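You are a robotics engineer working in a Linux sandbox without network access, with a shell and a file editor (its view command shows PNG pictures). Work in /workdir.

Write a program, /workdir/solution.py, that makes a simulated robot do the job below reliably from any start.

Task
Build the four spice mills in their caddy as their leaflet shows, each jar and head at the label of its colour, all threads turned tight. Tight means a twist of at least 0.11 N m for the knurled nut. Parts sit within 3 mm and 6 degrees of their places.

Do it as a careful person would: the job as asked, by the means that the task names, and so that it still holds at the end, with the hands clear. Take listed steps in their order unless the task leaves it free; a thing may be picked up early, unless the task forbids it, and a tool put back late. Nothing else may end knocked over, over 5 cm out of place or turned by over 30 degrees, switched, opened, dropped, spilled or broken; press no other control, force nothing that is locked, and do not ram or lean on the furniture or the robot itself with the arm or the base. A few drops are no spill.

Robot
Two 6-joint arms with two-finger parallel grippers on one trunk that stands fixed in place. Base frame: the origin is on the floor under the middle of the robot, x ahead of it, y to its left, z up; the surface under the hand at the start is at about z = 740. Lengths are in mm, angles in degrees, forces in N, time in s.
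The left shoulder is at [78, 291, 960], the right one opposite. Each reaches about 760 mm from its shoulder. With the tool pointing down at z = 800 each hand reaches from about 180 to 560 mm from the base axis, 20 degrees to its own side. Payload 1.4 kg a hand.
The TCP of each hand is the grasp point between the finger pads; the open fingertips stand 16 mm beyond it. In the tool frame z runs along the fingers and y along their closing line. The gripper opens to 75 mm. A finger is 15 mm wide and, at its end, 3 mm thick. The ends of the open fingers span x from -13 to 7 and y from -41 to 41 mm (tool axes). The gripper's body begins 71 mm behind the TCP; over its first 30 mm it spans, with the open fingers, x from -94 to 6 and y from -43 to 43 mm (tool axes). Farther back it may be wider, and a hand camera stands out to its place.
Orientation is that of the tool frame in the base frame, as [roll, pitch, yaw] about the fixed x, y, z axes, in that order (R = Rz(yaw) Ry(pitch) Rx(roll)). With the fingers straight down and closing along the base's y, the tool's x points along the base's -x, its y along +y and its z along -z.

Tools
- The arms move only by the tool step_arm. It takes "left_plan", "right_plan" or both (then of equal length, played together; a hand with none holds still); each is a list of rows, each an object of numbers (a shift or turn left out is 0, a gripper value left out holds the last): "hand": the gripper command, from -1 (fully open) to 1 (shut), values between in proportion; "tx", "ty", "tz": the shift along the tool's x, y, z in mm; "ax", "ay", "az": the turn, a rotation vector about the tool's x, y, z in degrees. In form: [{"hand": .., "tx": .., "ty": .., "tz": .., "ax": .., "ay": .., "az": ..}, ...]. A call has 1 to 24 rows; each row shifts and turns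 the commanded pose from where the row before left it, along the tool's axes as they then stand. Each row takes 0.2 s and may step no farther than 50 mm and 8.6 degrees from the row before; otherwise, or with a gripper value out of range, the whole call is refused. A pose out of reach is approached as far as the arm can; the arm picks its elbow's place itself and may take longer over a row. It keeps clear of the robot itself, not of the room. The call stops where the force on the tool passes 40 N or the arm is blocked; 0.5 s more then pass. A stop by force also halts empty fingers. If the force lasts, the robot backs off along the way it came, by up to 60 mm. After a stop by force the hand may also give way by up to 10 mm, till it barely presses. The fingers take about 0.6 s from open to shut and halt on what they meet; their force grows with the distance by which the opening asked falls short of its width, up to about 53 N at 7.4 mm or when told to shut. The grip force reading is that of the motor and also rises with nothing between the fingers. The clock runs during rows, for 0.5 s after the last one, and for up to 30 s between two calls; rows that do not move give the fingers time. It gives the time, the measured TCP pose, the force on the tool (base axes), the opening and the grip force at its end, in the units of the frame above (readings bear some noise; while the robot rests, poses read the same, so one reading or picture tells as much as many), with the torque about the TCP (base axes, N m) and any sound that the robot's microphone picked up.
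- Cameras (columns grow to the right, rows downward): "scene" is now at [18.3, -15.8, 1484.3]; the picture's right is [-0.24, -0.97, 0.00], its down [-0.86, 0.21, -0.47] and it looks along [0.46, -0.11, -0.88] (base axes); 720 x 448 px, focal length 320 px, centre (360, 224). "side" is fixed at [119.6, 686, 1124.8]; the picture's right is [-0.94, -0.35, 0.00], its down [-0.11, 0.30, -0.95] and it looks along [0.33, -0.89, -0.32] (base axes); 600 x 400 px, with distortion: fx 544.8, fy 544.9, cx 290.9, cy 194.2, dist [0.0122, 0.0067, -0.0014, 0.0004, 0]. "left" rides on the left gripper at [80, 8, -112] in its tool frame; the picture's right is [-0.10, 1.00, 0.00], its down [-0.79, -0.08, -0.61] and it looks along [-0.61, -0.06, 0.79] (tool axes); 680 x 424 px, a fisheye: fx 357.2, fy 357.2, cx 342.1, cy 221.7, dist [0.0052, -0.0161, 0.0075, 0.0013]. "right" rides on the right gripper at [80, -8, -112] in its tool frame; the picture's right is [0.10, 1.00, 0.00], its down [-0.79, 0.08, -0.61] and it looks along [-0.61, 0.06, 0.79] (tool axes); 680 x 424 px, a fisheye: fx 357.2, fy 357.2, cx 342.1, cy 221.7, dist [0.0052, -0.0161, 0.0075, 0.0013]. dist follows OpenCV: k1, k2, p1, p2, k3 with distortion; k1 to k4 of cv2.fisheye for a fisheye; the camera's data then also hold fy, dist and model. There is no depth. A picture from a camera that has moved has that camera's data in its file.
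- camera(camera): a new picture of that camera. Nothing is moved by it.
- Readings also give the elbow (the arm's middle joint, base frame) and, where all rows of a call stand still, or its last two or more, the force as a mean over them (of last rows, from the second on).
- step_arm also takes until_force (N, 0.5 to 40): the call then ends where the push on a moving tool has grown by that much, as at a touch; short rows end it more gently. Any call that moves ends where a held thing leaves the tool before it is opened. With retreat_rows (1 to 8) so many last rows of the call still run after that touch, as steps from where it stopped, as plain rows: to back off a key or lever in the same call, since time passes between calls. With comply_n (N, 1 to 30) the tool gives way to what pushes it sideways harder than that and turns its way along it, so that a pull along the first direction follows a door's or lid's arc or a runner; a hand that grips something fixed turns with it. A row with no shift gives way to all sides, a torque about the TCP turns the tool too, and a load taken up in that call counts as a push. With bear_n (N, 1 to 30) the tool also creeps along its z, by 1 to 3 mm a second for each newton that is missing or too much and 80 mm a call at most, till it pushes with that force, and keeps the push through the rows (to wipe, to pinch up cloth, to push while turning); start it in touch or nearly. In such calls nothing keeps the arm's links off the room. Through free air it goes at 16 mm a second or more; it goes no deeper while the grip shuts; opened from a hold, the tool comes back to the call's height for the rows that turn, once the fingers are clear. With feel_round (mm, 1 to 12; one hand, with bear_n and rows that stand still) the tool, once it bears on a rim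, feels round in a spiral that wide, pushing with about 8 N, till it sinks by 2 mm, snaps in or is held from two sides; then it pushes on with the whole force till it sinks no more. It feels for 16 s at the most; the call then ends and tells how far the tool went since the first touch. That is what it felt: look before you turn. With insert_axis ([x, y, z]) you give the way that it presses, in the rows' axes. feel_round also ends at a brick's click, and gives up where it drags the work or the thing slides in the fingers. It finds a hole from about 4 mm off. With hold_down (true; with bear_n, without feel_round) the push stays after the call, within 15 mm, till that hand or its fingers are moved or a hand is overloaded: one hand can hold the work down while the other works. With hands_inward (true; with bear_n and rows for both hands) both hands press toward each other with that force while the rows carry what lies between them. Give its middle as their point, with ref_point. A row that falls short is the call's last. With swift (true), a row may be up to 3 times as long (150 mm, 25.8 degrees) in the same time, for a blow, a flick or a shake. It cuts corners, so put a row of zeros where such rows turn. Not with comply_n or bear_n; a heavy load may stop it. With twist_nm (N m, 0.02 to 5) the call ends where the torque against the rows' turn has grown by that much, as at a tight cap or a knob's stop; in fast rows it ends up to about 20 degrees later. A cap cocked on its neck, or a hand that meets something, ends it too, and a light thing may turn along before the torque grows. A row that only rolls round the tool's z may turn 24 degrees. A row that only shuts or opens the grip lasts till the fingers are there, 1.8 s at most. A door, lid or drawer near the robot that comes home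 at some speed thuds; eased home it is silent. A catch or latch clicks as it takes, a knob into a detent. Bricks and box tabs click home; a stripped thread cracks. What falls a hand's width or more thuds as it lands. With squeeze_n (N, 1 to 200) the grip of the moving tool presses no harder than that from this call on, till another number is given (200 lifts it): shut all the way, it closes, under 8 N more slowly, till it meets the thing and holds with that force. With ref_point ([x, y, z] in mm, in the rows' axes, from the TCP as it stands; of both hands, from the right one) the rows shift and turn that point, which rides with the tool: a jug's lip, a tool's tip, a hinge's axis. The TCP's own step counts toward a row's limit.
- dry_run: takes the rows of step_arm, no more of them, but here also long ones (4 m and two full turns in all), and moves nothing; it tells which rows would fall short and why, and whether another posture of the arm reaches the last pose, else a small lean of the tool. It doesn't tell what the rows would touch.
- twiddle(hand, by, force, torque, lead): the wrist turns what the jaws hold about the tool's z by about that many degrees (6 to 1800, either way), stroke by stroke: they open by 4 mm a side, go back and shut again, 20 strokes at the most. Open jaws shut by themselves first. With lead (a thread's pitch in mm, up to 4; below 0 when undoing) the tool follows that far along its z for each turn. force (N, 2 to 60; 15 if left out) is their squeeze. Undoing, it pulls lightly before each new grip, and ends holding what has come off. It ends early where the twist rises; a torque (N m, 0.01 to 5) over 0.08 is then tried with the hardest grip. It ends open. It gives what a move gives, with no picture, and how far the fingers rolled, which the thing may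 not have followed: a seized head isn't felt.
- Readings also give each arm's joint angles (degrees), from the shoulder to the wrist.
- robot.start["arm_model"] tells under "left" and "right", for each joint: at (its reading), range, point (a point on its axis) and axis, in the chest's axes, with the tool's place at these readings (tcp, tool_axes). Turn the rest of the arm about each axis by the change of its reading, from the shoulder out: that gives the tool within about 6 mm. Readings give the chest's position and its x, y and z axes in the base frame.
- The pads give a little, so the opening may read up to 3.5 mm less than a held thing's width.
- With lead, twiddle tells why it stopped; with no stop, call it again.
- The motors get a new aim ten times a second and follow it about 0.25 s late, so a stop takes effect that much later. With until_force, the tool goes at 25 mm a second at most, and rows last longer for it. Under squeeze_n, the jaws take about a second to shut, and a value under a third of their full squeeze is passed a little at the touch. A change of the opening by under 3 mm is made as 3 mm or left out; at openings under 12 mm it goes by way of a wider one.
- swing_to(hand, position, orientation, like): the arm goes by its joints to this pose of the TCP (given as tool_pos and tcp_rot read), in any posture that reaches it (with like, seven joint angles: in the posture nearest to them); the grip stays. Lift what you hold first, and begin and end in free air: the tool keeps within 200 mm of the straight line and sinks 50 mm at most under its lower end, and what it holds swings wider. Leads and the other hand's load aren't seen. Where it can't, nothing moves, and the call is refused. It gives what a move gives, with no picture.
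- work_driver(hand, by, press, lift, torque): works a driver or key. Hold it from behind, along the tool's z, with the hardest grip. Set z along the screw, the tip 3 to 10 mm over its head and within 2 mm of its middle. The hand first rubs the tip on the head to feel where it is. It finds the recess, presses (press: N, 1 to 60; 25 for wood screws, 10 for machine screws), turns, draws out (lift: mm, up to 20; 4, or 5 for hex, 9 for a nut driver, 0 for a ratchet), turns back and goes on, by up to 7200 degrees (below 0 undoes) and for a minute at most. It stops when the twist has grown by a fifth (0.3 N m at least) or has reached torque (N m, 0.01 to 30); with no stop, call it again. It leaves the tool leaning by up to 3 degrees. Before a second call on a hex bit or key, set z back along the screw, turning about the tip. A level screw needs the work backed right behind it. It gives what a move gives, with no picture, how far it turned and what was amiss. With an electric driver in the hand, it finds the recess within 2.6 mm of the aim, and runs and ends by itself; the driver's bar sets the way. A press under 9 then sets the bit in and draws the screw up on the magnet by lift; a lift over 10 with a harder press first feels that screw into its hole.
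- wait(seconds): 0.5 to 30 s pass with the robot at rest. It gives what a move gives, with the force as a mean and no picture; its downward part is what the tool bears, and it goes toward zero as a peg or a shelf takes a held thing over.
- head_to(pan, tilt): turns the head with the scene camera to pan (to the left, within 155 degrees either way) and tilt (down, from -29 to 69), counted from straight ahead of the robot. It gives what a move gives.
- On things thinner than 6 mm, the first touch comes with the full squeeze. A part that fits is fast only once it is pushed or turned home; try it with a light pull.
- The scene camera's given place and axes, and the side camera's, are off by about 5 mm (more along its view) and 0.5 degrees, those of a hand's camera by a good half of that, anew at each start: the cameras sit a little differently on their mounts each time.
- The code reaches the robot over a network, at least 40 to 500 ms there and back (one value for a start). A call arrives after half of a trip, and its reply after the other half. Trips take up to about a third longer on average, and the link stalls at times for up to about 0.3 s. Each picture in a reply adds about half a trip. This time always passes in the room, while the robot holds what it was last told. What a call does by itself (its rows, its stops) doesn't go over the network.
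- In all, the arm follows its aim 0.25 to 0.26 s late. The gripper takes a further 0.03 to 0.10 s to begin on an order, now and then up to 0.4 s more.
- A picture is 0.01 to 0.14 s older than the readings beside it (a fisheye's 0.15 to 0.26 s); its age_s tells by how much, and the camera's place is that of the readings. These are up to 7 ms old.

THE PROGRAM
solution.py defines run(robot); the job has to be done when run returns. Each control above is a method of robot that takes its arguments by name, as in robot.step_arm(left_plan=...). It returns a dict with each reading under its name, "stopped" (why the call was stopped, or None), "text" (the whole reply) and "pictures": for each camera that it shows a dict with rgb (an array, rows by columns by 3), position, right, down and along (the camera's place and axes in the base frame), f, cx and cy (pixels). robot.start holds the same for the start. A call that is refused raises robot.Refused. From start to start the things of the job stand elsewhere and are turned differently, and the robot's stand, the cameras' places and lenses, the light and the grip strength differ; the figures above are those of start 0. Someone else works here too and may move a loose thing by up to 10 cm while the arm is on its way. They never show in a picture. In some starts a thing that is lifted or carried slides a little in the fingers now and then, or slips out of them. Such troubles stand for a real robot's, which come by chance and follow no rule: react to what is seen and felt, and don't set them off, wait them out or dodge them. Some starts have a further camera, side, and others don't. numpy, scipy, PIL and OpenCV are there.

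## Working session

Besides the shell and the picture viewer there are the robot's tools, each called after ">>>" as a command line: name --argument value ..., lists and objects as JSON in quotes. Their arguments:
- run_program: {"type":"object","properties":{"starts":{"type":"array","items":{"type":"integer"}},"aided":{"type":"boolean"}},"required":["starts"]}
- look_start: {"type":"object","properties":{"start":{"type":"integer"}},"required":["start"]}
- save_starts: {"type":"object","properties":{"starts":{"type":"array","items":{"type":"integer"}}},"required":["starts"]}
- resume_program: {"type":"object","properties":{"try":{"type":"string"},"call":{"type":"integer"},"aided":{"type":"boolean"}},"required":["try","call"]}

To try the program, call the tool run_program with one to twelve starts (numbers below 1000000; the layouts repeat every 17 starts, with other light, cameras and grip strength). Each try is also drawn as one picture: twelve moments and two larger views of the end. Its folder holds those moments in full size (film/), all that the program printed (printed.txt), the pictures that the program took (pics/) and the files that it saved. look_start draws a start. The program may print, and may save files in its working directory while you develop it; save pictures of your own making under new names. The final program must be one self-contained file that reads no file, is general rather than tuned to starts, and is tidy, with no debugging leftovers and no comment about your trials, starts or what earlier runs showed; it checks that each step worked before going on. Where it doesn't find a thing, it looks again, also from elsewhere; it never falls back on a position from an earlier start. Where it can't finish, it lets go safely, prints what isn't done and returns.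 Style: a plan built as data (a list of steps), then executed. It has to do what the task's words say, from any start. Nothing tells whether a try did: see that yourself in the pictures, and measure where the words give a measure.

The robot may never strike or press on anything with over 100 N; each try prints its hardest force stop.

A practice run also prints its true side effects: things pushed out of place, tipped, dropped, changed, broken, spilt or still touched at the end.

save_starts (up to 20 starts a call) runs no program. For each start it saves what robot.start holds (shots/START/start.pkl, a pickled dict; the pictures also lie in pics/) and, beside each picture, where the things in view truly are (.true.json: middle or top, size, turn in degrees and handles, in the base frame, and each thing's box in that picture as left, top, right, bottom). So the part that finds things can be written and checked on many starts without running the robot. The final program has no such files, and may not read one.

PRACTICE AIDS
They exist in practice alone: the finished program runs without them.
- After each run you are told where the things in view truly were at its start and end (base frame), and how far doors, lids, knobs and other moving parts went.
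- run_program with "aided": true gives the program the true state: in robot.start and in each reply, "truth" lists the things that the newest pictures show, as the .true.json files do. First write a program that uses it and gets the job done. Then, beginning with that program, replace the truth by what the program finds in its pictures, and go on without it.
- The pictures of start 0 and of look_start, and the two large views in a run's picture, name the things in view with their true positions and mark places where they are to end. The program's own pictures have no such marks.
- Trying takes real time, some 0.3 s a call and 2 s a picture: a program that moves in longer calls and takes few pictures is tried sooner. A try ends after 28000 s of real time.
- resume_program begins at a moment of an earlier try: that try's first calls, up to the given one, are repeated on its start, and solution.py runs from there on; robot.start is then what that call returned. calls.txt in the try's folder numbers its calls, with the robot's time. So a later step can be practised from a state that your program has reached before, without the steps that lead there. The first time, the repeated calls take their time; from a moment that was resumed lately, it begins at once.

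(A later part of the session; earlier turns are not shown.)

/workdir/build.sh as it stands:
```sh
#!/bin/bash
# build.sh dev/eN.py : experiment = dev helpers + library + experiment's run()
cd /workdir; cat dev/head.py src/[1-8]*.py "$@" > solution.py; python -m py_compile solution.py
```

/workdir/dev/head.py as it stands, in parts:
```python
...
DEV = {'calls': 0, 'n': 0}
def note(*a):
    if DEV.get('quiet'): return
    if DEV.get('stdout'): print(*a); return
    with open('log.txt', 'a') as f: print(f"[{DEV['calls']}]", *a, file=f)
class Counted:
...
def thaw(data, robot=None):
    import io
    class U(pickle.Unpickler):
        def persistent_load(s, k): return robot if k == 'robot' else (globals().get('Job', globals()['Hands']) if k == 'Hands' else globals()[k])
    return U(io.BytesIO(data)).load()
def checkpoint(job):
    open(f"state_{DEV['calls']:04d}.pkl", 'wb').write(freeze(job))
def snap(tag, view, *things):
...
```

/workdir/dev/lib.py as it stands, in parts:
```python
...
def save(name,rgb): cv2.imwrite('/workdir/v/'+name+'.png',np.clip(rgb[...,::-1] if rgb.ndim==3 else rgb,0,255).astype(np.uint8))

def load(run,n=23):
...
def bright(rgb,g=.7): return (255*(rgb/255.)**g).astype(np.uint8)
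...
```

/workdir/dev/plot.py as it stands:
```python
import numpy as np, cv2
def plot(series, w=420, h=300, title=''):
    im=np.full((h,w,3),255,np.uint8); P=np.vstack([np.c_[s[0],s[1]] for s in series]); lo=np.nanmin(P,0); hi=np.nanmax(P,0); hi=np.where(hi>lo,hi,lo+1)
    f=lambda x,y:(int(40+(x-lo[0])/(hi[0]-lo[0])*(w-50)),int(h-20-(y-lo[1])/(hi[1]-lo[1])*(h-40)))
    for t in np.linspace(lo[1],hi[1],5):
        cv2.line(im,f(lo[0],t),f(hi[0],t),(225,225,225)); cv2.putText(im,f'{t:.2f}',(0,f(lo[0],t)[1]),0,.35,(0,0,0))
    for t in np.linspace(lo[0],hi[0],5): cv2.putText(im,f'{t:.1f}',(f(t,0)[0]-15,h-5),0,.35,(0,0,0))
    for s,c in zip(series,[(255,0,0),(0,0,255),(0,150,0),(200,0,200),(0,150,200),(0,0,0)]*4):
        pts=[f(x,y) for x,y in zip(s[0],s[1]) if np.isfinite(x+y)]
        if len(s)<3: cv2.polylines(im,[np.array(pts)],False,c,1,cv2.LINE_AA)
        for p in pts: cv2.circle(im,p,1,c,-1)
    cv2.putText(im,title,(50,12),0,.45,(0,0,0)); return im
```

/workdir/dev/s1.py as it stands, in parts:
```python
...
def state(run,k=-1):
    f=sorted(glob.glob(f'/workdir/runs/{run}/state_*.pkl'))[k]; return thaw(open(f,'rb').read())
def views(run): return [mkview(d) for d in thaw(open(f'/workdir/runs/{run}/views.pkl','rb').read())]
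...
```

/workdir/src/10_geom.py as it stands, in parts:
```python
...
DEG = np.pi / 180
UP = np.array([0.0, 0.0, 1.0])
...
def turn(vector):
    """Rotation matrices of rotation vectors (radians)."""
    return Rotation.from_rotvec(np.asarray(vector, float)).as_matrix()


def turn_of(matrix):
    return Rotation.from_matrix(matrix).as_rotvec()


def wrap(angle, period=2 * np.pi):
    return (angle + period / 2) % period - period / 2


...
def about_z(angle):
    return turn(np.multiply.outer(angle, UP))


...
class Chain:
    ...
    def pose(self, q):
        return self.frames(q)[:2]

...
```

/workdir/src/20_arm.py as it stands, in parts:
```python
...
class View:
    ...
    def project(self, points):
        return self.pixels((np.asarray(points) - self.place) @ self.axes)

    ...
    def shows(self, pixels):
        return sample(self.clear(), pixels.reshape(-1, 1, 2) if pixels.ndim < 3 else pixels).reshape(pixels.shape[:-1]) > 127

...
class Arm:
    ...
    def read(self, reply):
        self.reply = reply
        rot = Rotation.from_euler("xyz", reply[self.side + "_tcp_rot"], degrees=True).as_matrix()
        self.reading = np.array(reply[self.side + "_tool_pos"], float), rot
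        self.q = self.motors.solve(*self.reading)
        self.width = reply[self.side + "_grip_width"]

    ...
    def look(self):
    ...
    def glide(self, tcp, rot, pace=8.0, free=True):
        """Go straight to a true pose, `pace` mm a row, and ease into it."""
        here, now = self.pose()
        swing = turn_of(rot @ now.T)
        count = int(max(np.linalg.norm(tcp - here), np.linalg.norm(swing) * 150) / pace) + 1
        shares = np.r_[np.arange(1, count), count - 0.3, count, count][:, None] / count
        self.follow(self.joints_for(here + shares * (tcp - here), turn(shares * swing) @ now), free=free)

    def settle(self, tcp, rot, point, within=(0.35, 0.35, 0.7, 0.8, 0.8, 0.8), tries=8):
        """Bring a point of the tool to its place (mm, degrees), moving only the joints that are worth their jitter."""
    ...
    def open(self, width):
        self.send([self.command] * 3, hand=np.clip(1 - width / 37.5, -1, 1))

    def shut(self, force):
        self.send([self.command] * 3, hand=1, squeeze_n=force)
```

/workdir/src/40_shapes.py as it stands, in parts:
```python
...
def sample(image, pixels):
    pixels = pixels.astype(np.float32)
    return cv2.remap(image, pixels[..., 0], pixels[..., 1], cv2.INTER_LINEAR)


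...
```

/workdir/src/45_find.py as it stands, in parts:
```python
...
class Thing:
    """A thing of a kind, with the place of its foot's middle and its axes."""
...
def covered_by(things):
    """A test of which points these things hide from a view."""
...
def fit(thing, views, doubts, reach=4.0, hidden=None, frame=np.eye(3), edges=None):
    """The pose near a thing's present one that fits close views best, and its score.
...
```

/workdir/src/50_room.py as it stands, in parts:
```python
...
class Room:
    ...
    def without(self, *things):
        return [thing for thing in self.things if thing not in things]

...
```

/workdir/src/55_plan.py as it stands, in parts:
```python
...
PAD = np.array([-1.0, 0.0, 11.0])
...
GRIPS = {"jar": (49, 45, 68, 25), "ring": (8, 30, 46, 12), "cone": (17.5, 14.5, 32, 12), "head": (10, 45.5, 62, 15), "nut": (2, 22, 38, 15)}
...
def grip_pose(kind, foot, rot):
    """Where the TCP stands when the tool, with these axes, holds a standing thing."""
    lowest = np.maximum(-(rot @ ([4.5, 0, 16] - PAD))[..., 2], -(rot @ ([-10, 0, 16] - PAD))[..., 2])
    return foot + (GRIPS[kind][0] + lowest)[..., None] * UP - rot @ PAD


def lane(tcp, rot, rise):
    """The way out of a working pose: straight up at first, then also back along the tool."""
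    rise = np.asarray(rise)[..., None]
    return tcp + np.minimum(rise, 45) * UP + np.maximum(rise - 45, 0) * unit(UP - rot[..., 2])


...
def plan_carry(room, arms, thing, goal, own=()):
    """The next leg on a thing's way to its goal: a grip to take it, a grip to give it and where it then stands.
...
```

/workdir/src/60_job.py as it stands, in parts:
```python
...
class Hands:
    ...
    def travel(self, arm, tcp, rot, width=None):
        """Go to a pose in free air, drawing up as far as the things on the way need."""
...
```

```bash
cd /workdir && cat dev/head.py dev/lib.py dev/s1.py dev/e7.py dev/t1.py; ls runs/011_start0 runs/011_start0/*/ | head -80; cat runs/011_start0/log.txt | head -60
```

```text
import pickle, os, copy, time as _time
import numpy as np
np.set_printoptions(precision=2, suppress=True, linewidth=220, legacy='1.25')
DEV = {'calls': 0, 'n': 0}
def note(*a):
    if DEV.get('quiet'): return
    if DEV.get('stdout'): print(*a); return
    with open('log.txt', 'a') as f: print(f"[{DEV['calls']}]", *a, file=f)
class Counted:
    def __init__(s, r): s.r = r; s.start = r.start; s.Refused = r.Refused
    def __getattr__(s, k):
        f = getattr(s.r, k)
        def g(**kw):
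            out = f(**kw); DEV['calls'] += 1; return out
        return g
def slim(v):
    return {k: x for k, x in vars(v).items() if k not in ('field', 'mask')}
def freeze(o):
    "object graph -> plain data, so that it can be read under another module name"
    import io
    class P(pickle.Pickler):
        def persistent_id(s, x):
            if isinstance(x, type) and x.__name__ in ('Thing', 'Arm', 'Chain', 'Room', 'Hands', 'Job', 'View', 'Grip', 'Mill'): return x.__name__
            if type(x).__name__ in ('Counted', 'FakeRobot', 'SimRobot'): return 'robot'
    b = io.BytesIO(); P(b).dump(o); return b.getvalue()
def thaw(data, robot=None):
    import io
    class U(pickle.Unpickler):
        def persistent_load(s, k): return robot if k == 'robot' else (globals().get('Job', globals()['Hands']) if k == 'Hands' else globals()[k])
    return U(io.BytesIO(data)).load()
def checkpoint(job):
    open(f"state_{DEV['calls']:04d}.pkl", 'wb').write(freeze(job))
def snap(tag, view, *things):
    "picture with outlines"
    import cv2
    os.makedirs('snaps', exist_ok=True); DEV['n'] += 1
    U = []
    for t in things:
        pts, _ = outline(OUTLINES[t.kind], (view.place - t.place) @ t.axes); U.append(view.project(t.place + pts @ t.axes.T))
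    c = (U[0].min(0) + U[0].max(0)) / 2; r = max(60, (U[0].max(0) - U[0].min(0)).max() * .75)
    s = 330 / (2 * r); M = np.array([[-s, 0, 165 + s * c[0]], [0, -s, 165 + s * c[1]]])
    im = cv2.warpAffine((255 * (view.rgb / 255.) ** .7).astype(np.uint8), M, (330, 330), flags=cv2.INTER_CUBIC)[..., ::-1].copy()
    for u, col in zip(U, ((0, 255, 255), (255, 0, 255), (0, 255, 0), (255, 255, 0))):
        for p in u @ M[:, :2].T + M[:, 2]:
            if np.abs(p).max() < 1000: cv2.circle(im, (int(p[0] * 16), int(p[1] * 16)), 10, col, -1, cv2.LINE_AA, 4)
    cv2.putText(im, f"{DEV['calls']} {tag}", (3, 12), 0, .42, (0, 255, 0))
    name = f"snaps/{DEV['calls']:04d}_{DEV['n']:03d}_{tag.replace(' ', '_')}"
    cv2.imwrite(name + '.png', im)
    open(name + '.pkl', 'wb').write(freeze((slim(view), things)))
import os; os.environ['OMP_NUM_THREADS']='1'
import pickle, glob, json, sys, time
sys.path.insert(0,'/workdir'); sys.path.insert(0,'/workdir/dev')
exec(open('/workdir/dev/head.py').read()); DEV['stdout']=True
for f in sorted(glob.glob('/workdir/src/*.py')): exec(compile(open(f).read(),f,'exec'))
cv2.setNumThreads(1)
from mont import mont
from plot import plot
np.set_printoptions(precision=2,suppress=True,linewidth=200)
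class FakeRobot:
    def __init__(s,n): s.start=pickle.load(open(f'/workdir/shots/{n%17}/start.pkl','rb'))
def mkview(d):
    v=View.__new__(View); v.__dict__.update(d); return v
def truth(n):
    T={}
    for f in glob.glob(f'/workdir/shots/{n%17}/pics/*.true.json'):
        for t in json.load(open(f))['things']: T[(t['name'],tuple(t['centre']))]=t
    return list(T.values())
def save(name,rgb): cv2.imwrite('/workdir/v/'+name+'.png',np.clip(rgb[...,::-1] if rgb.ndim==3 else rgb,0,255).astype(np.uint8))

def load(run,n=23):
    "calibrated views + arms of a survey log (cached)"
    st=int(run.split('start')[1]); f=f'/workdir/runs/{run}/cal2.pkl'
    arms={s:Arm(FakeRobot(st),s) for s in ('left','right')}
    V=[mkview(v) for v in pickle.load(open(f'/workdir/runs/{run}/log.pkl','rb'))[0]]
    if not os.path.exists(f):
        calibrate(arms,V[:n])
        for v in V[n:]:
            a=arms[v.side]; v.tcp,v.tool=a.chain.pose(v.joints+a.offsets); v.place=v.tcp+v.tool@a.mount[0]; v.axes=v.tool@a.mount[1]
        pickle.dump(([(v.tcp,v.tool,v.place,v.axes) for v in V],{s:(a.offsets,a.mount,a.chain.tilt,a.chain.shift) for s,a in arms.items()}),open(f,'wb'))
    P,C=pickle.load(open(f,'rb'))
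    for v,p in zip(V,P): v.tcp,v.tool,v.place,v.axes=p
    for s,a in arms.items(): a.offsets,a.mount,a.chain.tilt,a.chain.shift=C[s]
    return V,arms
def bright(rgb,g=.7): return (255*(rgb/255.)**g).astype(np.uint8)
def overlay(v,edges,place,axes=np.eye(3),r=50,size=330,centre=None,dots=True):
    pts,_=outline(edges,(v.place-place)@axes); uv=v.project(place+pts@axes.T)
    c=(uv.min(0)+uv.max(0))/2 if centre is None else v.project(centre)
    if r is None: r=(uv.max(0)-uv.min(0)).max()*.6+4
    s=size/(2*r); M=np.array([[-s,0,size/2+s*c[0]],[0,-s,size/2+s*c[1]]])
    im=cv2.warpAffine(bright(v.rgb),M,(size,size),flags=cv2.INTER_CUBIC)[...,::-1].copy()
    if dots:
        for p in uv@M[:,:2].T+M[:,2]: cv2.circle(im,(int(p[0]*16),int(p[1]*16)),14,(0,255,255),-1,cv2.LINE_AA,4)
    return im
from lib import *
def state(run,k=-1):
    f=sorted(glob.glob(f'/workdir/runs/{run}/state_*.pkl'))[k]; return thaw(open(f,'rb').read())
def views(run): return [mkview(d) for d in thaw(open(f'/workdir/runs/{run}/views.pkl','rb').read())]
if __name__=='__main__':
  for run in sorted(glob.glob('/workdir/runs/011_start*')):
    run=run.split('/')[-1]; n=int(run.split('start')[1])
    if not glob.glob(f'/workdir/runs/{run}/state_*.pkl'): continue
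    j=state(run); T=truth(n); A=[];B=[];bad=[];dy=[]
    for t in j.room.things:
        c=[u for u in T if u['name'].endswith(t.kind)]
        if not c: continue
        u=min(c,key=lambda u:np.hypot(*(t.place[:2]-u['centre'][:2]))); A.append(t.place[:2]); B.append(u['centre'][:2])
        name={'sea':'blue','pink':'red','pepper':'black','dill':'green'}.get(u['name'].split()[0],u['name'].split()[0])
        if t.colour and name!=t.colour: bad.append(u['name'])
        if t.kind=='jar': dy.append(wrap(t.yaw/DEG-u['yaw'],90))
    A=np.array(A);B=np.array(B); M,_=cv2.estimateAffinePartial2D(A,B,ransacReprojThreshold=4); e=np.linalg.norm(A@M[:,:2].T+M[:,2]-B,axis=1)
    print(n,len(A),'err',e.mean().round(2),e.max().round(1),'scale',np.hypot(*M[0,:2]).round(4),'yaw',np.array(dy)+np.degrees(M[1,0]),bad,list(j.pockets),'min score',{k:round(min(t.score for t in j.room.things if t.kind==k),2) for k in TOPS})
def run(robot):
    job = Hands(Counted(robot))
    views = job.survey()
    job.park()
    checkpoint(job)
    open('views.pkl', 'wb').write(freeze([slim(v) for v in views]))
    print(len(views), 'views', [sum(t.kind == k for t in job.room.things) for k in TOPS])
from lib import *
# offline smoke test of the survey with replayed views and a robot that only checks rows
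n=int(sys.argv[1]); V,arms=load(f'008_start{n}')
job=Hands(FakeRobot(n)); job.look_round=lambda: V
for a in job.arms.values():
    def sweep(*g,hand=None,a=a): a.q=g[-1]-a.offsets; a.command=a.q.copy(); print('   sweep',a.side,len(g),a.pose()[0])
    a.sweep=sweep; a.look=lambda: V[0]; a.q=a.chain.solve(*a.aside); a.command=a.q.copy()
t0=time.time(); job.survey(); print(time.time()-t0)
save('a',np.clip(job.room.free[::-1,::-1]*4,0,255).repeat(3,0).repeat(3,1))
runs/011_start0:
calls.txt
film
film.png
log.txt
pics
printed.txt
solution.py
state_0084.pkl
views.pkl

runs/011_start0/film/:
00_0s.png
01_17s.png
02_32s.png
03_50s.png
04_64s.png
05_78s.png
06_93s.png
07_132s.png
08_149s.png
09_171s.png
10_195s.png
11_214s.png

runs/011_start0/pics/:
000_left.json
000_left.png
000_right.json
000_right.png
000_scene.json
000_scene.png
000_side.json
000_side.png
005_right.json
005_right.png
007_right.json
007_right.png
010_right.json
010_right.png
012_right.json
012_right.png
015_right.json
015_right.png
017_right.json
017_right.png
020_right.json
020_right.png
022_right.json
022_right.png
026_right.json
026_right.png
028_right.json
028_right.png
031_right.json
031_right.png
033_right.json
033_right.png
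037_left.json
037_left.png
040_left.json
040_left.png
042_left.json
042_left.png
045_left.json
045_left.png
047_left.json
047_left.png
050_left.json
050_left.png
052_left.json
052_left.png
055_left.json
055_left.png
057_left.json
057_left.png
060_left.json
060_left.png
062_left.json
062_left.png
[52] calibration 0.58 0.55 [-0.66 -0.35 -0.04  1.93 -2.42  4.64] [-0.41  1.04 -0.61  2.17 -1.95  2.24] [0.11 0.1  0.08]
[52] jar [([429.0, 60.0, 739.0], 1.16, 14), ([292.0, 121.0, 740.0], 1.13, 6), ([304.0, 30.0, 741.0], 1.05, 6), ([475.0, 155.0, 738.0], 1.03, 10), ([299.0, -438.0, 733.0], 0.57, 3), ([453.0, 214.0, 739.0], 0.35, 7)]
[52] head [([496.0, -450.0, 738.0], 1.64, 5), ([316.0, -434.0, 740.0], 1.58, 3), ([421.0, -405.0, 739.0], 1.53, 6), ([289.0, -509.0, 740.0], 1.47, 3), ([312.0, 234.0, 737.0], 0.66, 6), ([510.0, 240.0, 742.0], 0.66, 4)]
[52] ring [([339.0, -328.0, 740.0], 1.76, 5), ([354.0, -200.0, 740.0], 1.71, 10), ([281.0, -205.0, 742.0], 1.67, 6), ([305.0, -74.0, 741.0], 1.65, 7), ([578.0, -494.0, 737.0], 0.78, 3), ([380.0, -483.0, 735.0], 0.59, 3)]
[52] cone [([372.0, -155.0, 739.0], 1.32, 10), ([376.0, -94.0, 739.0], 1.3, 9), ([369.0, 158.0, 739.0], 1.28, 7), ([333.0, -263.0, 740.0], 1.26, 7), ([641.0, -279.0, 745.0], 0.69, 2), ([649.0, -79.0, 740.0], 0.62, 3)]
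[52] nut [([492.0, -392.0, 738.0], 1.32, 5), ([381.0, -486.0, 739.0], 1.3, 3), ([584.0, -498.0, 738.0], 1.29, 2), ([255.0, -282.0, 741.0], 1.14, 6), ([372.0, 330.0, 740.0], 0.55, 3), ([634.0, -276.0, 741.0], 0.42, 3)]
[52] level [-0.56  0.03] [ 362.58 -241.35  739.73] [1.2, 2.1, -0.2, -0.1, 0.3, -0.3, -0.6, 0.2, -0.3, -0.3, 0.3, 0.4, 1.0, 0.6, -0.9, -0.7, -0.6, -0.3, -0.6, -0.7, 0.8, -0.0]
[83] jar [([428.0, 60.0, 740.0], 1.1, 20), ([291.0, 121.0, 740.0], 1.09, 8), ([304.0, 30.0, 740.0], 1.06, 9), ([474.0, 155.0, 740.0], 0.98, 15), ([251.0, -505.0, 740.0], 0.3, 4), ([460.0, 302.0, 740.0], 0.28, 8)]
[83] head [([316.0, -434.0, 740.0], 1.52, 6), ([421.0, -405.0, 740.0], 1.45, 8), ([289.0, -510.0, 740.0], 1.42, 5), ([495.0, -450.0, 740.0], 1.35, 10), ([427.0, 342.0, 740.0], 0.77, 4), ([506.0, 237.0, 740.0], 0.56, 8)]
[83] ring [([339.0, -328.0, 740.0], 1.64, 7), ([305.0, -74.0, 740.0], 1.64, 9), ([354.0, -200.0, 740.0], 1.63, 13), ([281.0, -205.0, 740.0], 1.54, 8), ([576.0, -496.0, 740.0], 0.47, 5), ([505.0, 238.0, 740.0], 0.45, 7)]
[83] cone [([371.0, -154.0, 740.0], 1.26, 13), ([376.0, -94.0, 740.0], 1.21, 14), ([333.0, -264.0, 740.0], 1.19, 10), ([369.0, 158.0, 740.0], 1.19, 11), ([442.0, 336.0, 740.0], 0.34, 4), ([498.0, 365.0, 740.0], 0.23, 4)]
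[83] nut [([255.0, -281.0, 740.0], 1.13, 6), ([381.0, -486.0, 740.0], 1.08, 6), ([585.0, -498.0, 740.0], 1.0, 5), ([492.0, -392.0, 740.0], 0.97, 8), ([369.0, 329.0, 740.0], 0.49, 4), ([402.0, 86.0, 740.0], 0.4, 15)]
[83] head [array([201.,  56.,  52.]), array([ 77.5, 117. ,  81. ]), array([57.5, 55. , 57. ]), array([42., 60., 91.])] ['red', 'green', 'black', 'blue']
[83] jar [array([82., 42., 41.]), array([52. , 62.5, 76.5]), array([51., 70., 52.]), array([27., 26., 27.])] ['red', 'blue', 'green', 'black']
[83] pockets [array([ 80.5,  95. , 121. ]), array([136.,  77.,  75.]), array([91.5, 89.5, 88.5]), array([ 94., 117.,  91.])] {'blue': 117.0, 'red': 39.0, 'black': -39.0, 'green': -117.0}
```

View /workdir/start0/pics/000_scene.png

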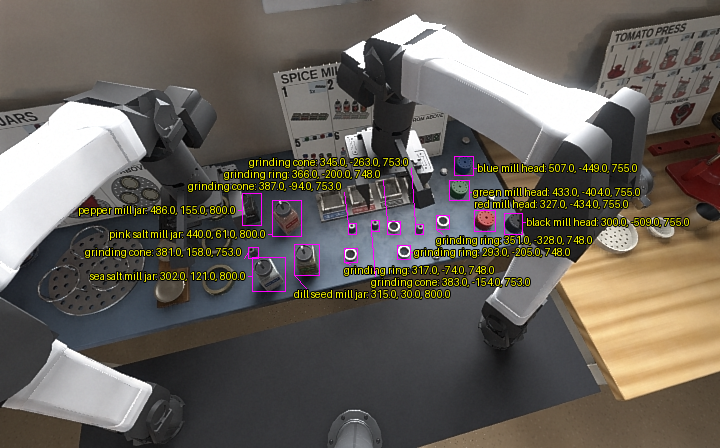

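```bash
cd /workdir && ls v | head -50; python - <<'E'
import sys; sys.path.insert(0,'dev')
from s1 import *
j=state('011_start0'); V=views('011_start0')
L=[t for t in j.room.things if t.kind=='leaflet'][0]
# rectified leaflet from the best views
g=np.dstack(np.meshgrid(np.arange(215,-215,-.4),np.arange(310,0,-.4)))
P=L.place+np.concatenate([np.zeros(g.shape[:2]+(1,)),g],-1)@L.axes.T
best=np.zeros(g.shape[:2]); out=np.zeros(g.shape[:2]+(3,),np.uint8)
for v in V:
    px=v.project(P); ok=v.shows(px); d=v.place-P; q=ok*np.abs(d@L.axes[:,0])/np.linalg.norm(d,axis=-1)**2
    m=q>best; out[m]=sample(v.rgb,px)[m]; best=np.maximum(best,q)
save('a',bright(out))
E
```

```text
P.pkl
a.png
b.png
mask.png
p.png
```

View /workdir/v/a.png

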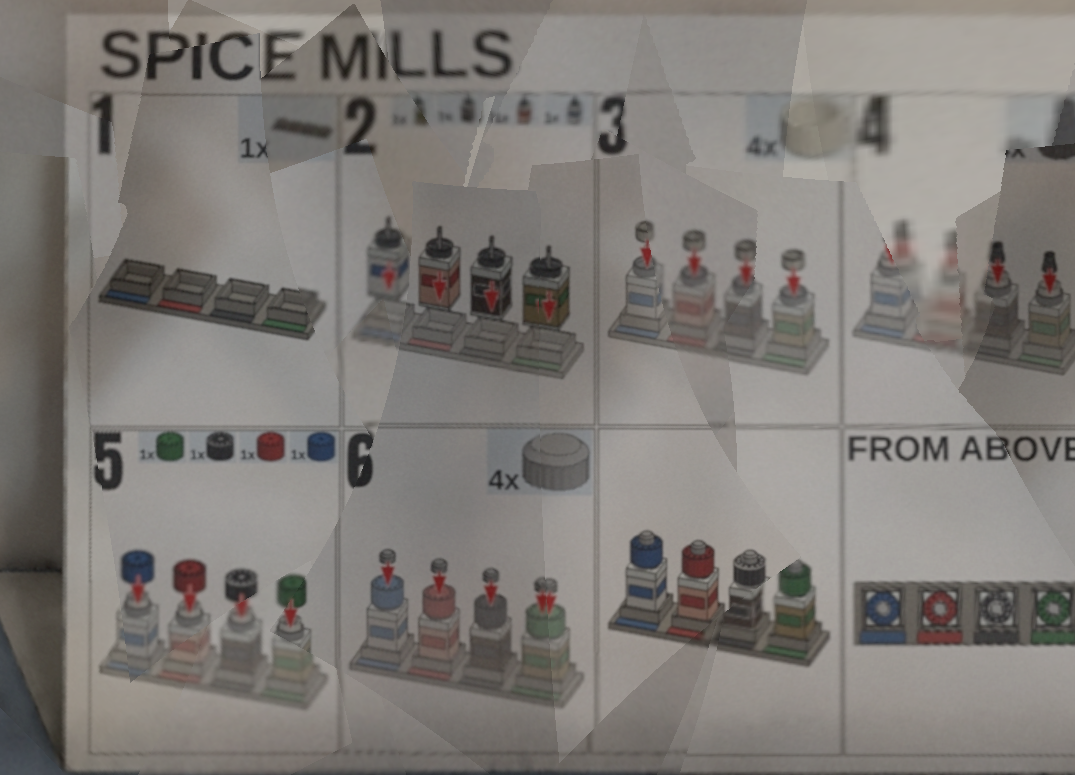

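```bash
cd /workdir && cat > dev/p1.py <<'E'
from s1 import *
SEATS={'jar':11.5,'ring':85.3,'cone':86,'head':93,'nut':123}
def go(run,verbose=True):
    j=state(run); room=j.room; arms=list(j.arms.values()); mills={}; out=[]
    for kind in ('jar','ring','cone','head','nut'):
        todo=[t for t in room.things if t.kind==kind]
        for colour,y in j.pockets.items():
            if not todo: continue
            own=[j.caddy] if kind=='jar' else mills[colour]
            goal=Thing(kind,j.caddy.place+j.caddy.axes@[0,y,11.5+(0 if kind=='jar' else SEATS[kind])],j.caddy.axes)
            t=[t for t in todo if t.colour in (None,colour)]
            if not t: continue
            t=min(t,key=lambda t:np.linalg.norm(t.place-goal.place)); todo.remove(t)
            for leg in range(3):
                t0=time.time()
                try: take,give,end=plan_carry(room,arms,t,goal,own)
                except Trouble as e: print(run,'FAIL',kind,colour,t.place,e); end=goal; take=None
                if take:
                    d=lambda g:f"hd{np.degrees(np.arctan2(-g.rot[0,1],g.rot[1,1])):5.0f} rise{g.rise:4.0f} c{g.cost:4.1f}"
                    lean=np.degrees(np.arcsin(take.rot[2,0]*-1))
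                    if verbose: print(f"{kind:5}{colour:6}",t.place[:2].round(),take.arm.side[0],f"lean{lean:4.0f}",d(take),'|',d(give),'' if end is goal else end.place[:2],f"{time.time()-t0:.1f}s")
                    out.append((kind,lean,take.cost,give.cost,end is goal))
                t.place,t.axes=end.place,end.axes
                if end is goal: break
            mills.setdefault(colour,[]).append(t)
    return out
if __name__=='__main__':
    for n in sys.argv[1:]: print(n); go('011_start'+n)
E
cd dev && python p1.py 0 5
```

```text
0Traceback (most recent call last):
  File "/workdir/dev/p1.py", line 28, in <module>
    for n in sys.argv[1:]: print(n); go('011_start'+n)
                                     ~~^^^^^^^^^^^^^^^
  File "/workdir/dev/p1.py", line 16, in go
    try: take,give,end=plan_carry(room,arms,t,goal,own)
                       ~~~~~~~~~~^^^^^^^^^^^^^^^^^^^^^^
  File "/workdir/src/55_plan.py", line 92, in plan_carry
    takes = [grips_at(room, arm, thing, beside) for arm in arms]
             ~~~~~~~~^^^^^^^^^^^^^^^^^^^^^^^^^^
  File "/workdir/src/55_plan.py", line 44, in grips_at
    q = arm.chain.solve(tcp, np.broadcast_to(rot[:, None], tcp.shape + (3,)))
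  File "/workdir/src/10_geom.py", line 100, in solve
    local = turn(-heading[..., None] * UP) @ rot @ self.tool.T
            ~~~~^^^^^^^^^^^^^^^^^^^^^^^^^^
  File "/workdir/src/10_geom.py", line 17, in turn
    return Rotation.from_rotvec(np.asarray(vector, float)).as_matrix()
           ~~~~~~~~~~~~~~~~~~~~^^^^^^^^^^^^^^^^^^^^^^^^^^^
  File "scipy/spatial/transform/_rotation.pyx", line 1280, in scipy.spatial.transform._rotation.Rotation.from_rotvec
ValueError: Expected `rot_vec` to have shape (3,) or (N, 3), got (75, 9, 3)
```

```bash
cd /workdir && python - <<'E'
import re
p='src/10_geom.py'; s=open(p).read()
s=s.replace('''    return Rotation.from_rotvec(np.asarray(vector, float)).as_matrix()
''','''    vector = np.array(vector, float)
    return Rotation.from_rotvec(vector.reshape(-1, 3)).as_matrix().reshape(vector.shape + (3,))
''')
open(p,'w').write(s)
E
cd dev && python p1.py 0 5
```

```text
0
jar  blue   [291. 121.] r lean  10 hd   17 rise  65 c 0.2 | hd   -0 rise  65 c 0.1  0.1s
jar  red    [428.  60.] r lean  15 hd   29 rise  65 c 0.1 | hd   90 rise  65 c 0.7  0.2s
jar  black  [474. 155.] r lean  45 hd    6 rise  85 c 2.8 | hd   -0 rise  85 c 2.0  0.1s
jar  green  [304.  30.] r lean   5 hd   85 rise  65 c 0.2 | hd   -0 rise  65 c 0.3  0.2s
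ring blue   [305. -74.] r lean  10 hd   45 rise  45 c 0.0 | hd   30 rise  65 c 0.0  1.7s
ring red    [ 354. -200.] r lean  10 hd   38 rise  45 c 0.0 | hd   22 rise  65 c 0.0  1.5s
ring black  [ 339. -328.] r lean  10 hd   38 rise  45 c 0.2 | hd   15 rise  65 c 0.0  1.6s
ring green  [ 281. -205.] r lean  10 hd   45 rise  65 c 0.1 | hd   -0 rise  65 c 0.0  1.6s
cone blue   [376. -94.] r lean  15 hd   22 rise  45 c 0.2 | hd   30 rise  65 c 0.0  2.1s
cone red    [ 371. -154.] r lean  15 hd   15 rise  45 c 0.1 | hd   22 rise  65 c 0.0  2.2s
cone black  [ 333. -264.] r lean  10 hd    7 rise  45 c 0.0 | hd   15 rise  65 c 0.0  1.8s
cone green  [369. 158.] r lean  20 hd   53 rise  45 c 0.3 | hd   -0 rise  65 c 0.2  1.5s
head blue   [ 495. -450.] r lean  10 hd  -30 rise  45 c 0.0 | hd   30 rise  65 c 0.0  1.3s
head red    [ 316. -434.] r lean  10 hd  -75 rise  45 c 0.3 | hd   22 rise  65 c 0.0  1.4s
head black  [ 289. -510.] r lean  10 hd  -90 rise  45 c 0.3 | hd   15 rise  65 c 0.0  1.3s
head green  [ 421. -405.] r lean  10 hd  -15 rise  45 c 0.0 | hd   -0 rise  65 c 0.0  1.6s
nut  blue   [ 255. -281.] r lean -10 hd    7 rise  45 c 2.2 | hd  128 rise  45 c 1.6  1.2s
nut  red    [ 492. -392.] r lean  10 hd   -0 rise  45 c 1.6 | hd   22 rise  45 c 0.0  1.5s
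nut  black  [ 381. -486.] r lean  10 hd  -30 rise  45 c 1.6 | hd   15 rise  45 c 0.0  1.3s
nut  green  [ 585. -498.] r lean  20 hd  -22 rise  45 c 2.1 | hd   -0 rise  45 c 0.2  0.9s
5
jar  blue   [328. 106.] r lean  10 hd   81 rise  65 c 0.1 | hd   -1 rise  65 c 0.1  0.1s
jar  red    [405.  50.] r lean  10 hd   54 rise  65 c 0.0 | hd   -1 rise  65 c 0.4  0.2s
jar  black  [594. 121.] r lean  55 hd   63 rise  45 c 5.5 | hd   -1 rise  85 c 3.3  0.1s
jar  green  [302.  24.] r lean   5 hd   85 rise  65 c 0.2 | hd   -1 rise  65 c 0.3  0.1s
011_start5 FAIL ring blue [ 525.5 -160.5  740. ] no arm can take the ring
ring red    [512.  39.] r lean  25 hd   22 rise  45 c 0.4 | hd   22 rise  65 c 0.4  1.1s
ring black  [ 303. -286.] r lean  10 hd   53 rise  45 c 0.3 | hd    7 rise  65 c 0.0  1.5s
ring green  [ 566. -486.] r lean  20 hd  -22 rise  45 c 0.2 | hd   -0 rise  65 c 0.2  0.8s
cone blue   [ 358. -190.] r lean  10 hd   22 rise  45 c 0.0 | hd   30 rise  65 c 0.0  1.7s
cone red    [498. 122.] r lean  30 hd   45 rise  45 c 1.3 | hd   22 rise  65 c 0.6  1.4s
cone black  [272. 120.] r lean  10 hd   68 rise  45 c 0.0 | hd    7 rise  65 c 0.0  1.9s
cone green  [395. 164.] r lean  25 hd   53 rise  45 c 0.4 | hd   -0 rise  65 c 0.4  1.7s
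head blue   [ 494. -475.] r lean  10 hd  -30 rise  45 c 0.0 | hd   30 rise  65 c 0.0  1.2s
head red    [ 318. -356.] r lean  10 hd  -68 rise  45 c 0.4 | hd   22 rise  65 c 0.0  1.5s
head black  [ 257. -486.] r lean   5 hd   30 rise  45 c 1.1 | hd    7 rise  65 c 0.0  1.3s
head green  [ 385. -427.] r lean  10 hd  -22 rise  45 c 0.0 | hd   -0 rise  65 c 0.0  1.5s
nut  blue   [340. -49.] r lean  10 hd   45 rise  45 c 1.6 | hd   30 rise  45 c 0.0  2.0s
nut  red    [ 325. -234.] r lean  10 hd   15 rise  45 c 1.6 | hd   22 rise  45 c 0.0  1.8s
011_start5 FAIL nut black [ 521.5 -336.5  740. ] no arm can take the nut
nut  green  [ 331. -459.] r lean  10 hd  -30 rise  45 c 1.6 | hd   -0 rise  45 c 0.0  1.4s
```

```bash
cd /workdir && cat >> dev/head.py <<'E'
def resume(robot, run, call):
    DEV['calls'] = call
    job = thaw(open(f'/workdir/runs/{run}/state_{call:04d}.pkl', 'rb').read(), Counted(robot))
    return job
E
cat > src/70_skills.py <<'E'


# ---------------------------------------------------------------- taking and giving

SEATS = {"jar": 11.5, "ring": 85.3, "cone": 86.0, "head": 93.0, "nut": 112.0}


class Job(Hands):
    """The skills of the job."""

    def in_hand(self, arm):
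        tcp, rot = arm.pose()
        return Thing(self.load.kind, tcp + rot @ self.load.place, rot @ self.load.axes)

    def hold(self, arm, thing):
        tcp, rot = arm.pose()
        self.load = Thing(thing.kind, (thing.place - tcp) @ rot, rot.T @ thing.axes)

    def spot(self, view, thing, reach=5.0, others=()):
        """Correct where a standing thing is by a close view; gives how well it fits."""
        found = fit(thing, [view], (3, 3, 0.4, 0, 0, 3 * (thing.kind == "jar")), reach, covered_by([*self.room.without(thing), *others]))
        note('spot', thing, found.place - thing.place, round((found.yaw - thing.yaw) / DEG, 1), round(found.score, 2))  #DEV
        snap(f'spot {thing.kind} {found.score:.2f}', view, found)  #DEV
        return found

    def check_load(self, arm, view, doubts=(1.5, 0.5, 0.7, 0.5, 2, 0)):
        held = self.in_hand(arm)
        found = fit(held, [view], doubts, 3.0, frame=view.tool)
        note('load', found.kind, (found.place - held.place) @ view.tool, turn_of(view.tool.T @ found.axes @ held.axes.T @ view.tool) / DEG, round(found.score, 2))  #DEV
        snap(f'load {found.kind} {found.score:.2f}', view, found)  #DEV
        self.hold(arm, found)
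        return found.score

    def take(self, thing, grip):
        arm, rot = grip.arm, grip.rot
        _, width, opening, squeeze = GRIPS[thing.kind]
        self.travel(arm, lane(grip_pose(thing.kind, thing.place, rot), rot, grip.rise), rot, opening)
        for rise in (25, 0):
            found = self.spot(arm.look(), thing)
            rot = about_z(found.yaw - thing.yaw) @ rot if thing.kind == "jar" else rot
            thing.place, thing.axes = found.place, found.axes
            tcp = grip_pose(thing.kind, thing.place, rot)
            arm.glide(lane(tcp, rot, rise), rot)
        arm.settle(tcp, rot, PAD, (0.8, 0.8, 0.8, 1, 1, 1))
        note('settle', DEV['settle'][-1])  #DEV
        found = self.spot(arm.look(), thing)
        before = arm.pose()
        arm.shut(squeeze)
        note('shut', arm.width, arm.reply[arm.side + '_grasp_force'], arm.pose()[0] - before[0])  #DEV
        self.hold(arm, found)
        note('in hand', self.load.place)  #DEV
        self.load.place[1] = 0
        self.check_load(arm, arm.look())
        self.room.things.remove(thing)
        for rise in (45, grip.rise):
            arm.glide(lane(tcp, rot, rise), rot)
        self.check_load(arm, arm.look())

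    def tool_for(self, goal, rot):
        """The pose of the tool, near these axes, that brings the load to a goal."""
        axes = rot @ self.load.axes
        rot = turn(np.cross(axes[:, 2], goal.axes[:, 2])) @ rot
        if goal.kind == "jar":
            axes = goal.axes.T @ rot @ self.load.axes
            rot = about_z(-wrap(np.arctan2(axes[1, 0], axes[0, 0]), np.pi / 2)) @ rot
        return goal.place - rot @ self.load.place, rot
E
cat > dev/e8.py <<'E'
def state_line(arm):
    r = arm.reply; s = arm.side
    return f"F{np.array(r[s + '_ft_force'])} M{np.array(r[s + '_moment'])} w{arm.width} lag{(arm.command - arm.q) / DEG}"
def run(robot):
    job = resume(robot, '011_start0', 84)
    room, arms, caddy = job.room, list(job.arms.values()), job.caddy
    jar = [t for t in room.things if t.kind == 'jar' and t.colour == 'black'][0]
    jar = [t for t in room.things if t.kind == 'jar' and t.colour == 'green'][0]
    goal = Thing('jar', caddy.place + caddy.axes @ [0, job.pockets['green'], 11.5], caddy.axes)
    take, give, end = plan_carry(room, arms, jar, goal, [caddy])
    job.take(jar, take)
    arm = give.arm
    tcp, rot = job.tool_for(goal, give.rot)
    job.travel(arm, lane(tcp, rot, give.rise), rot)
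    checkpoint(job)
    for rise in (30, 21):
        view = arm.look()
        job.check_load(arm, view)
        found = fit(caddy, [view], (2, 2, .4, 0, 0, .3), 4, covered_by(room.without(caddy) + [job.in_hand(arm)]))
        goal.place = found.place + found.axes @ [0, job.pockets['green'], 11.5]
        note('caddy', found.place - caddy.place, found.score); snap('caddy', view, found)
        tcp, rot = job.tool_for(goal, rot)
        arm.glide(tcp + rise * UP, rot)
        note('at', job.in_hand(arm).place - goal.place)
    arm.settle(tcp + rise * UP, rot, job.load.place); note('settle', DEV['settle'][-1])
    for rise in (12, 4, 0, -2, -4, -6):
        arm.glide(tcp + rise * UP, rot, 3, free=rise > 3)
        note('down', rise, job.in_hand(arm).place - goal.place, state_line(arm))
    arm.open(60)
    note('open', job.in_hand(arm).place - goal.place, state_line(arm))
    jar.place, jar.axes = goal.place, goal.axes; room.things.append(jar); job.load = None
    arm.glide(lane(tcp, rot, 45), rot); arm.glide(lane(tcp, rot, give.rise), rot)
    found = job.spot(arm.look(), jar); jar.place, jar.axes = found.place, found.axes
    checkpoint(job)
E
./build.sh dev/e8.py
```

```text
(no output)
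```

>>> resume_program --try "011_start0" --call 84

```text
start 0: the program ran to its end; ended at 267 s after 35 calls; force stops 0; side effects: none; picture: runs/012_start0/film.png
truly, at the start (base frame, mm): sea salt mill jar middle [302.0, 121.0, 800.0], turned 19.0 degrees; grinding ring middle [317.0, -74.0, 748.0], turned 53.0 degrees; grinding cone middle [381.0, 158.0, 753.0], turned 89.0 degrees; blue mill head middle [507.0, -449.0, 755.0], turned 173.0 degrees; pink salt mill jar middle [440.0, 61.0, 800.0], turned 29.0 degrees; grinding ring middle [293.0, -205.0, 748.0], turned 17.0 degrees; grinding cone middle [387.0, -94.0, 753.0], turned -2.0 degrees; red mill head middle [327.0, -434.0, 755.0], turned -162.0 degrees; pepper mill jar middle [486.0, 155.0, 800.0], turned 94.0 degrees; grinding ring middle [366.0, -200.0, 748.0], turned -107.0 degrees; grinding cone middle [383.0, -154.0, 753.0], turned -85.0 degrees; black mill head middle [300.0, -509.0, 755.0], turned -161.0 degrees; dill seed mill jar middle [315.0, 30.0, 800.0], turned -5.0 degrees; grinding ring middle [351.0, -328.0, 748.0], turned 72.0 degrees; grinding cone middle [345.0, -263.0, 753.0], turned -92.0 degrees; green mill head middle [433.0, -404.0, 755.0], turned -177.0 degrees
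truly, at the end (base frame, mm): sea salt mill jar middle [302.0, 121.0, 800.0], turned 19.0 degrees; grinding ring middle [317.0, -74.0, 748.0], turned 53.0 degrees; grinding cone middle [381.0, 158.0, 753.0], turned 89.0 degrees; blue mill head middle [507.0, -449.0, 755.0], turned 173.0 degrees; pink salt mill jar middle [440.0, 61.0, 800.0], turned 29.0 degrees; grinding ring middle [293.0, -205.0, 748.0], turned 17.0 degrees; grinding cone middle [387.0, -94.0, 753.0], turned -2.0 degrees; red mill head middle [327.0, -434.0, 755.0], turned -162.0 degrees; pepper mill jar middle [486.0, 155.0, 800.0], turned 94.0 degrees; grinding ring middle [366.0, -200.0, 748.0], turned -107.0 degrees; grinding cone middle [383.0, -154.0, 753.0], turned -85.0 degrees; black mill head middle [300.0, -509.0, 755.0], turned -161.0 degrees; dill seed mill jar middle [476.0, -293.0, 812.0], turned -90.0 degrees; grinding ring middle [351.0, -328.0, 748.0], turned 72.0 degrees; grinding cone middle [345.0, -263.0, 753.0], turned -92.0 degrees; green mill head middle [433.0, -404.0, 755.0], turned -177.0 degrees
```

```bash
cd /workdir
cat > dev/sn.py <<'E'
import sys,glob,cv2,numpy as np
run=sys.argv[1]; lo=int(sys.argv[2]) if len(sys.argv)>2 else 0; hi=int(sys.argv[3]) if len(sys.argv)>3 else 99999; key=sys.argv[4] if len(sys.argv)>4 else ''
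F=[f for f in sorted(glob.glob(f'/workdir/runs/{run}/snaps/*.png')) if lo<=int(f.split('/')[-1][:4])<=hi and key in f.split('/')[-1]][:20]
I=[cv2.imread(f) for f in F]; n=4 if len(I)<=16 else 5
while len(I)%n: I.append(I[0]*0)
cv2.imwrite('/workdir/v/a.png',np.vstack([np.hstack(I[k:k+n]) for k in range(0,len(I),n)]))
E
cat runs/012_start0/log.txt; python dev/sn.py 012_start0
```

```text
[86] spot green jar [-0.11  0.79  0.  ] -0.2 1.16
[88] spot green jar [-0.49 -0.45  0.03] 0.1 1.13
[92] settle (3, array([0.55, 0.21, 0.45, 0.01, 0.01, 0.  ]))
[93] spot green jar [-0.13  0.08  0.1 ] -0.1 1.14
[94] shut 44.7 25.7 [-0.09 -1.41 -0.14]
[94] in hand [ 6.02  0.09 64.74]
[95] load jar [ 0.03  0.39 -0.06] [ 0.29 -0.01  0.  ] 1.01
[98] load jar [ 0.31  0.14 -0.09] [-0.08  0.22  0.  ] 0.91
[100] load jar [-0.52  0.2   0.13] [-0.1  -0.42  0.  ] 1.01
[100] caddy [0.2  0.26 0.15] 1.402016463716
[101] at [ 0.87 -1.34 29.55]
[102] load jar [-0.44  0.12  0.07] [-0.07 -0.38 -0.  ] 0.87
[102] caddy [0.92 0.92 0.2 ] 1.4217121864229296
[103] at [-0.46 -0.76 22.19]
[109] settle (6, array([ 0.21, -0.08, -0.67,  0.01,  0.01,  0.01]))
[110] down 12 [-0.4   0.03 12.01] F[-2.9  0.1 -1.8] M[-0.06  0.01 -0.07] w44.7 lag[-0.38  1.14 -1.6  -0.91 -1.02 -0.53]
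[111] down 4 [-0.99  0.02  4.5 ] F[0.4 0.3 0.1] M[-0.06  0.05 -0.03] w44.7 lag[-0.39  1.2   0.21 -1.12 -1.06  0.78]
[112] down 0 [0.39 0.12 0.59] F[ 0.3 -0.2  0.2] M[-0.05  0.05  0.02] w44.7 lag[-0.39  1.01  0.65 -1.48 -1.03  0.73]
[113] down -2 [ 0.29  0.02 -0.41] F[-0.7  0.4 -0.1] M[0.   0.06 0.04] w44.7 lag[-0.38  0.94  0.7  -1.65 -1.04  0.75]
[114] down -4 [ 0.41  0.21 -1.4 ] F[-0.1  0.5  4.5] M[-0.1  -0.02  0.  ] w44.7 lag[-0.4   1.18  0.82 -1.85 -1.06  0.72]
[115] down -6 [ 0.42  0.21 -1.59] F[-1.5  1.2  6.5] M[-0.13 -0.08  0.01] w44.7 lag[-0.4   1.35  0.98 -2.18 -1.07  0.72]
[116] open [ 0.52  0.3  -0.41] F[-0.7  0.7  0.2] M[ 0.03  0.   -0.01] w59.6 lag[-0.47  1.55  0.94 -2.23 -1.16  0.75]
[119] spot green jar [-0.43  0.1  -0.07] 0.3 1.01
```

View /workdir/v/a.png

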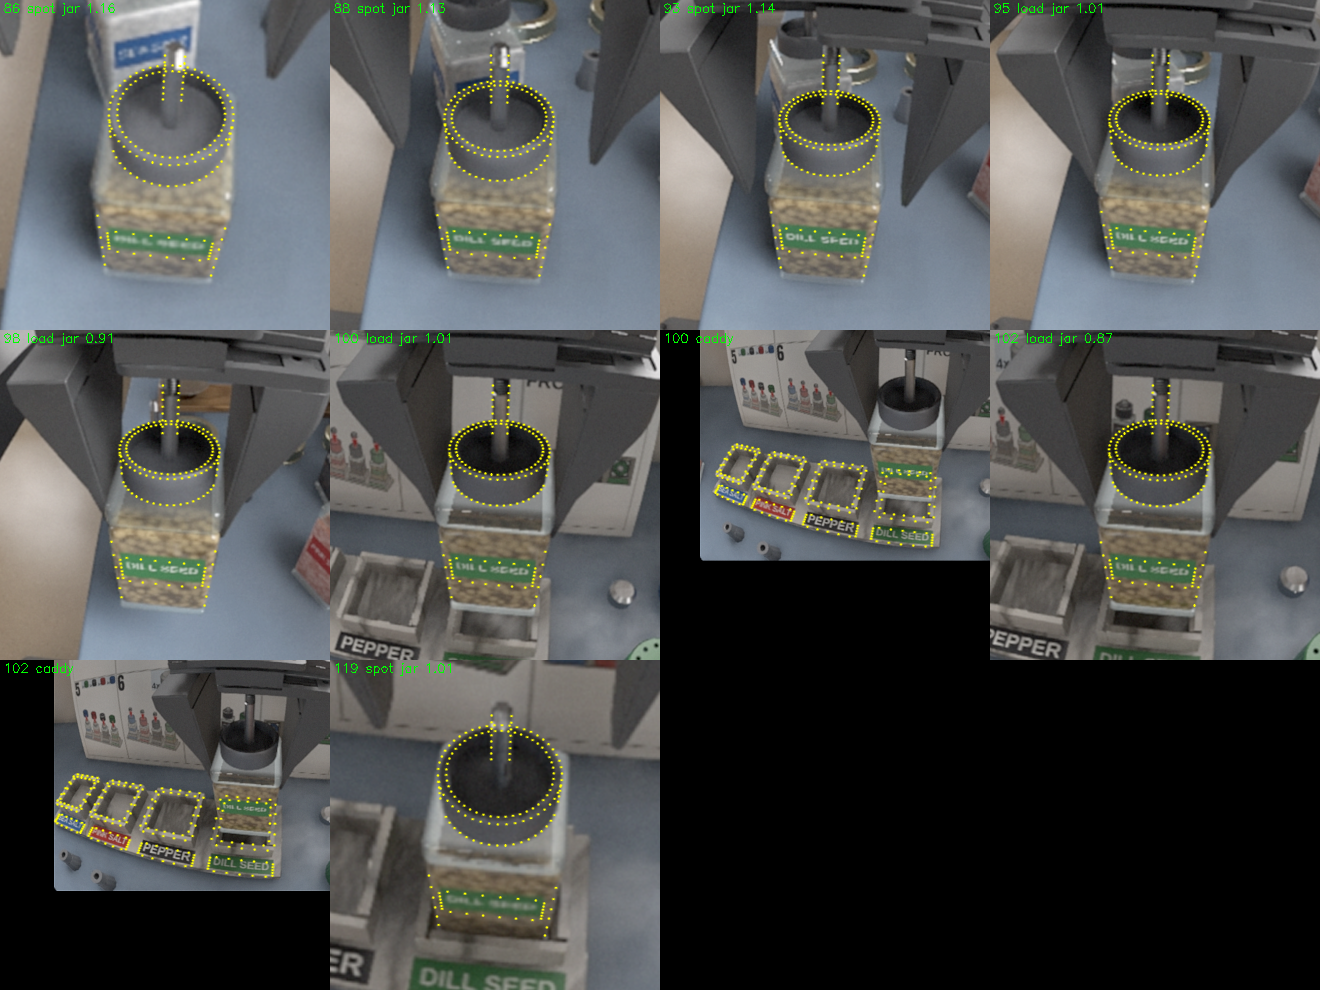

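```bash
cd /workdir && cat > dev/e9.py <<'E'
def state_line(arm):
    r = arm.reply; s = arm.side
    return f"F{np.array(r[s + '_ft_force'])} M{np.array(r[s + '_moment'])} w{arm.width} {r.get('sound', '')}"
def run(robot):
    job = resume(robot, '012_start0', 119)
    room, arms, caddy = job.room, list(job.arms.values()), job.caddy
    jar = [t for t in room.things if t.kind == 'jar' and t.colour == 'green'][0]
    own = [jar]
    for kind in ('ring', 'cone', 'head'):
        part = min([t for t in room.things if t.kind == kind and t.colour in (None, 'green')], key=lambda t: np.linalg.norm(t.place - jar.place))
        goal = Thing(kind, jar.place + SEATS[kind] * UP)
        take, give, end = plan_carry(room, arms, part, goal, own)
        job.take(part, take)
        arm = give.arm
        tcp, rot = job.tool_for(goal, give.rot)
        job.travel(arm, lane(tcp, rot, give.rise), rot)
        checkpoint(job)
        clear = 119.5 - SEATS[kind]
        for rise in (clear + 14, clear + 4, clear + 3):
            view = arm.look()
            job.check_load(arm, view, (.5, .3, .5, .3, 1, 0))
            found = fit(jar, [view], (1, 1, .4, 0, 0, .3), 3, covered_by(room.without(jar) + [job.in_hand(arm)]))
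            note('jar', found.place - jar.place, found.score); snap('jar', view, found, job.in_hand(arm))
            goal.place = found.place + SEATS[kind] * UP
            tcp, rot = job.tool_for(goal, rot)
            if rise > clear + 3: arm.glide(tcp + rise * UP, rot, 4)
            note('at', job.in_hand(arm).place - goal.place)
        arm.settle(tcp + rise * UP, rot, job.load.place); note('settle', DEV['settle'][-1])
        checkpoint(job)
        for rise in [clear - 1, clear - 5, clear - 12, 8, 3, 0, -2, -4, -6, -8, -10, -12]:
            arm.glide(tcp + rise * UP, rot, 1.5, free=False)
            at = job.in_hand(arm).place - goal.place
            note('down', rise, at, state_line(arm))
            if at[2] - rise > 5: break
        view = arm.look(); snap('down', view, job.in_hand(arm), found)
        arm.open(GRIPS[kind][2] - 6)
        note('open', job.in_hand(arm).place - goal.place, state_line(arm))
        part.place = goal.place; room.things.append(part); job.load = None; own.append(part)
        arm.glide(lane(tcp, rot, 25), rot)
        view = arm.look()
        found = fit(part, [view], (1, 1, 5, 0, 0, 0), 4); snap('after', view, found); note('after', found.place - jar.place, found.score)
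        arm.glide(lane(tcp, rot, 45), rot); arm.glide(lane(tcp, rot, give.rise), rot)
        checkpoint(job)
E
./build.sh dev/e9.py
```

```text
(no output)
```

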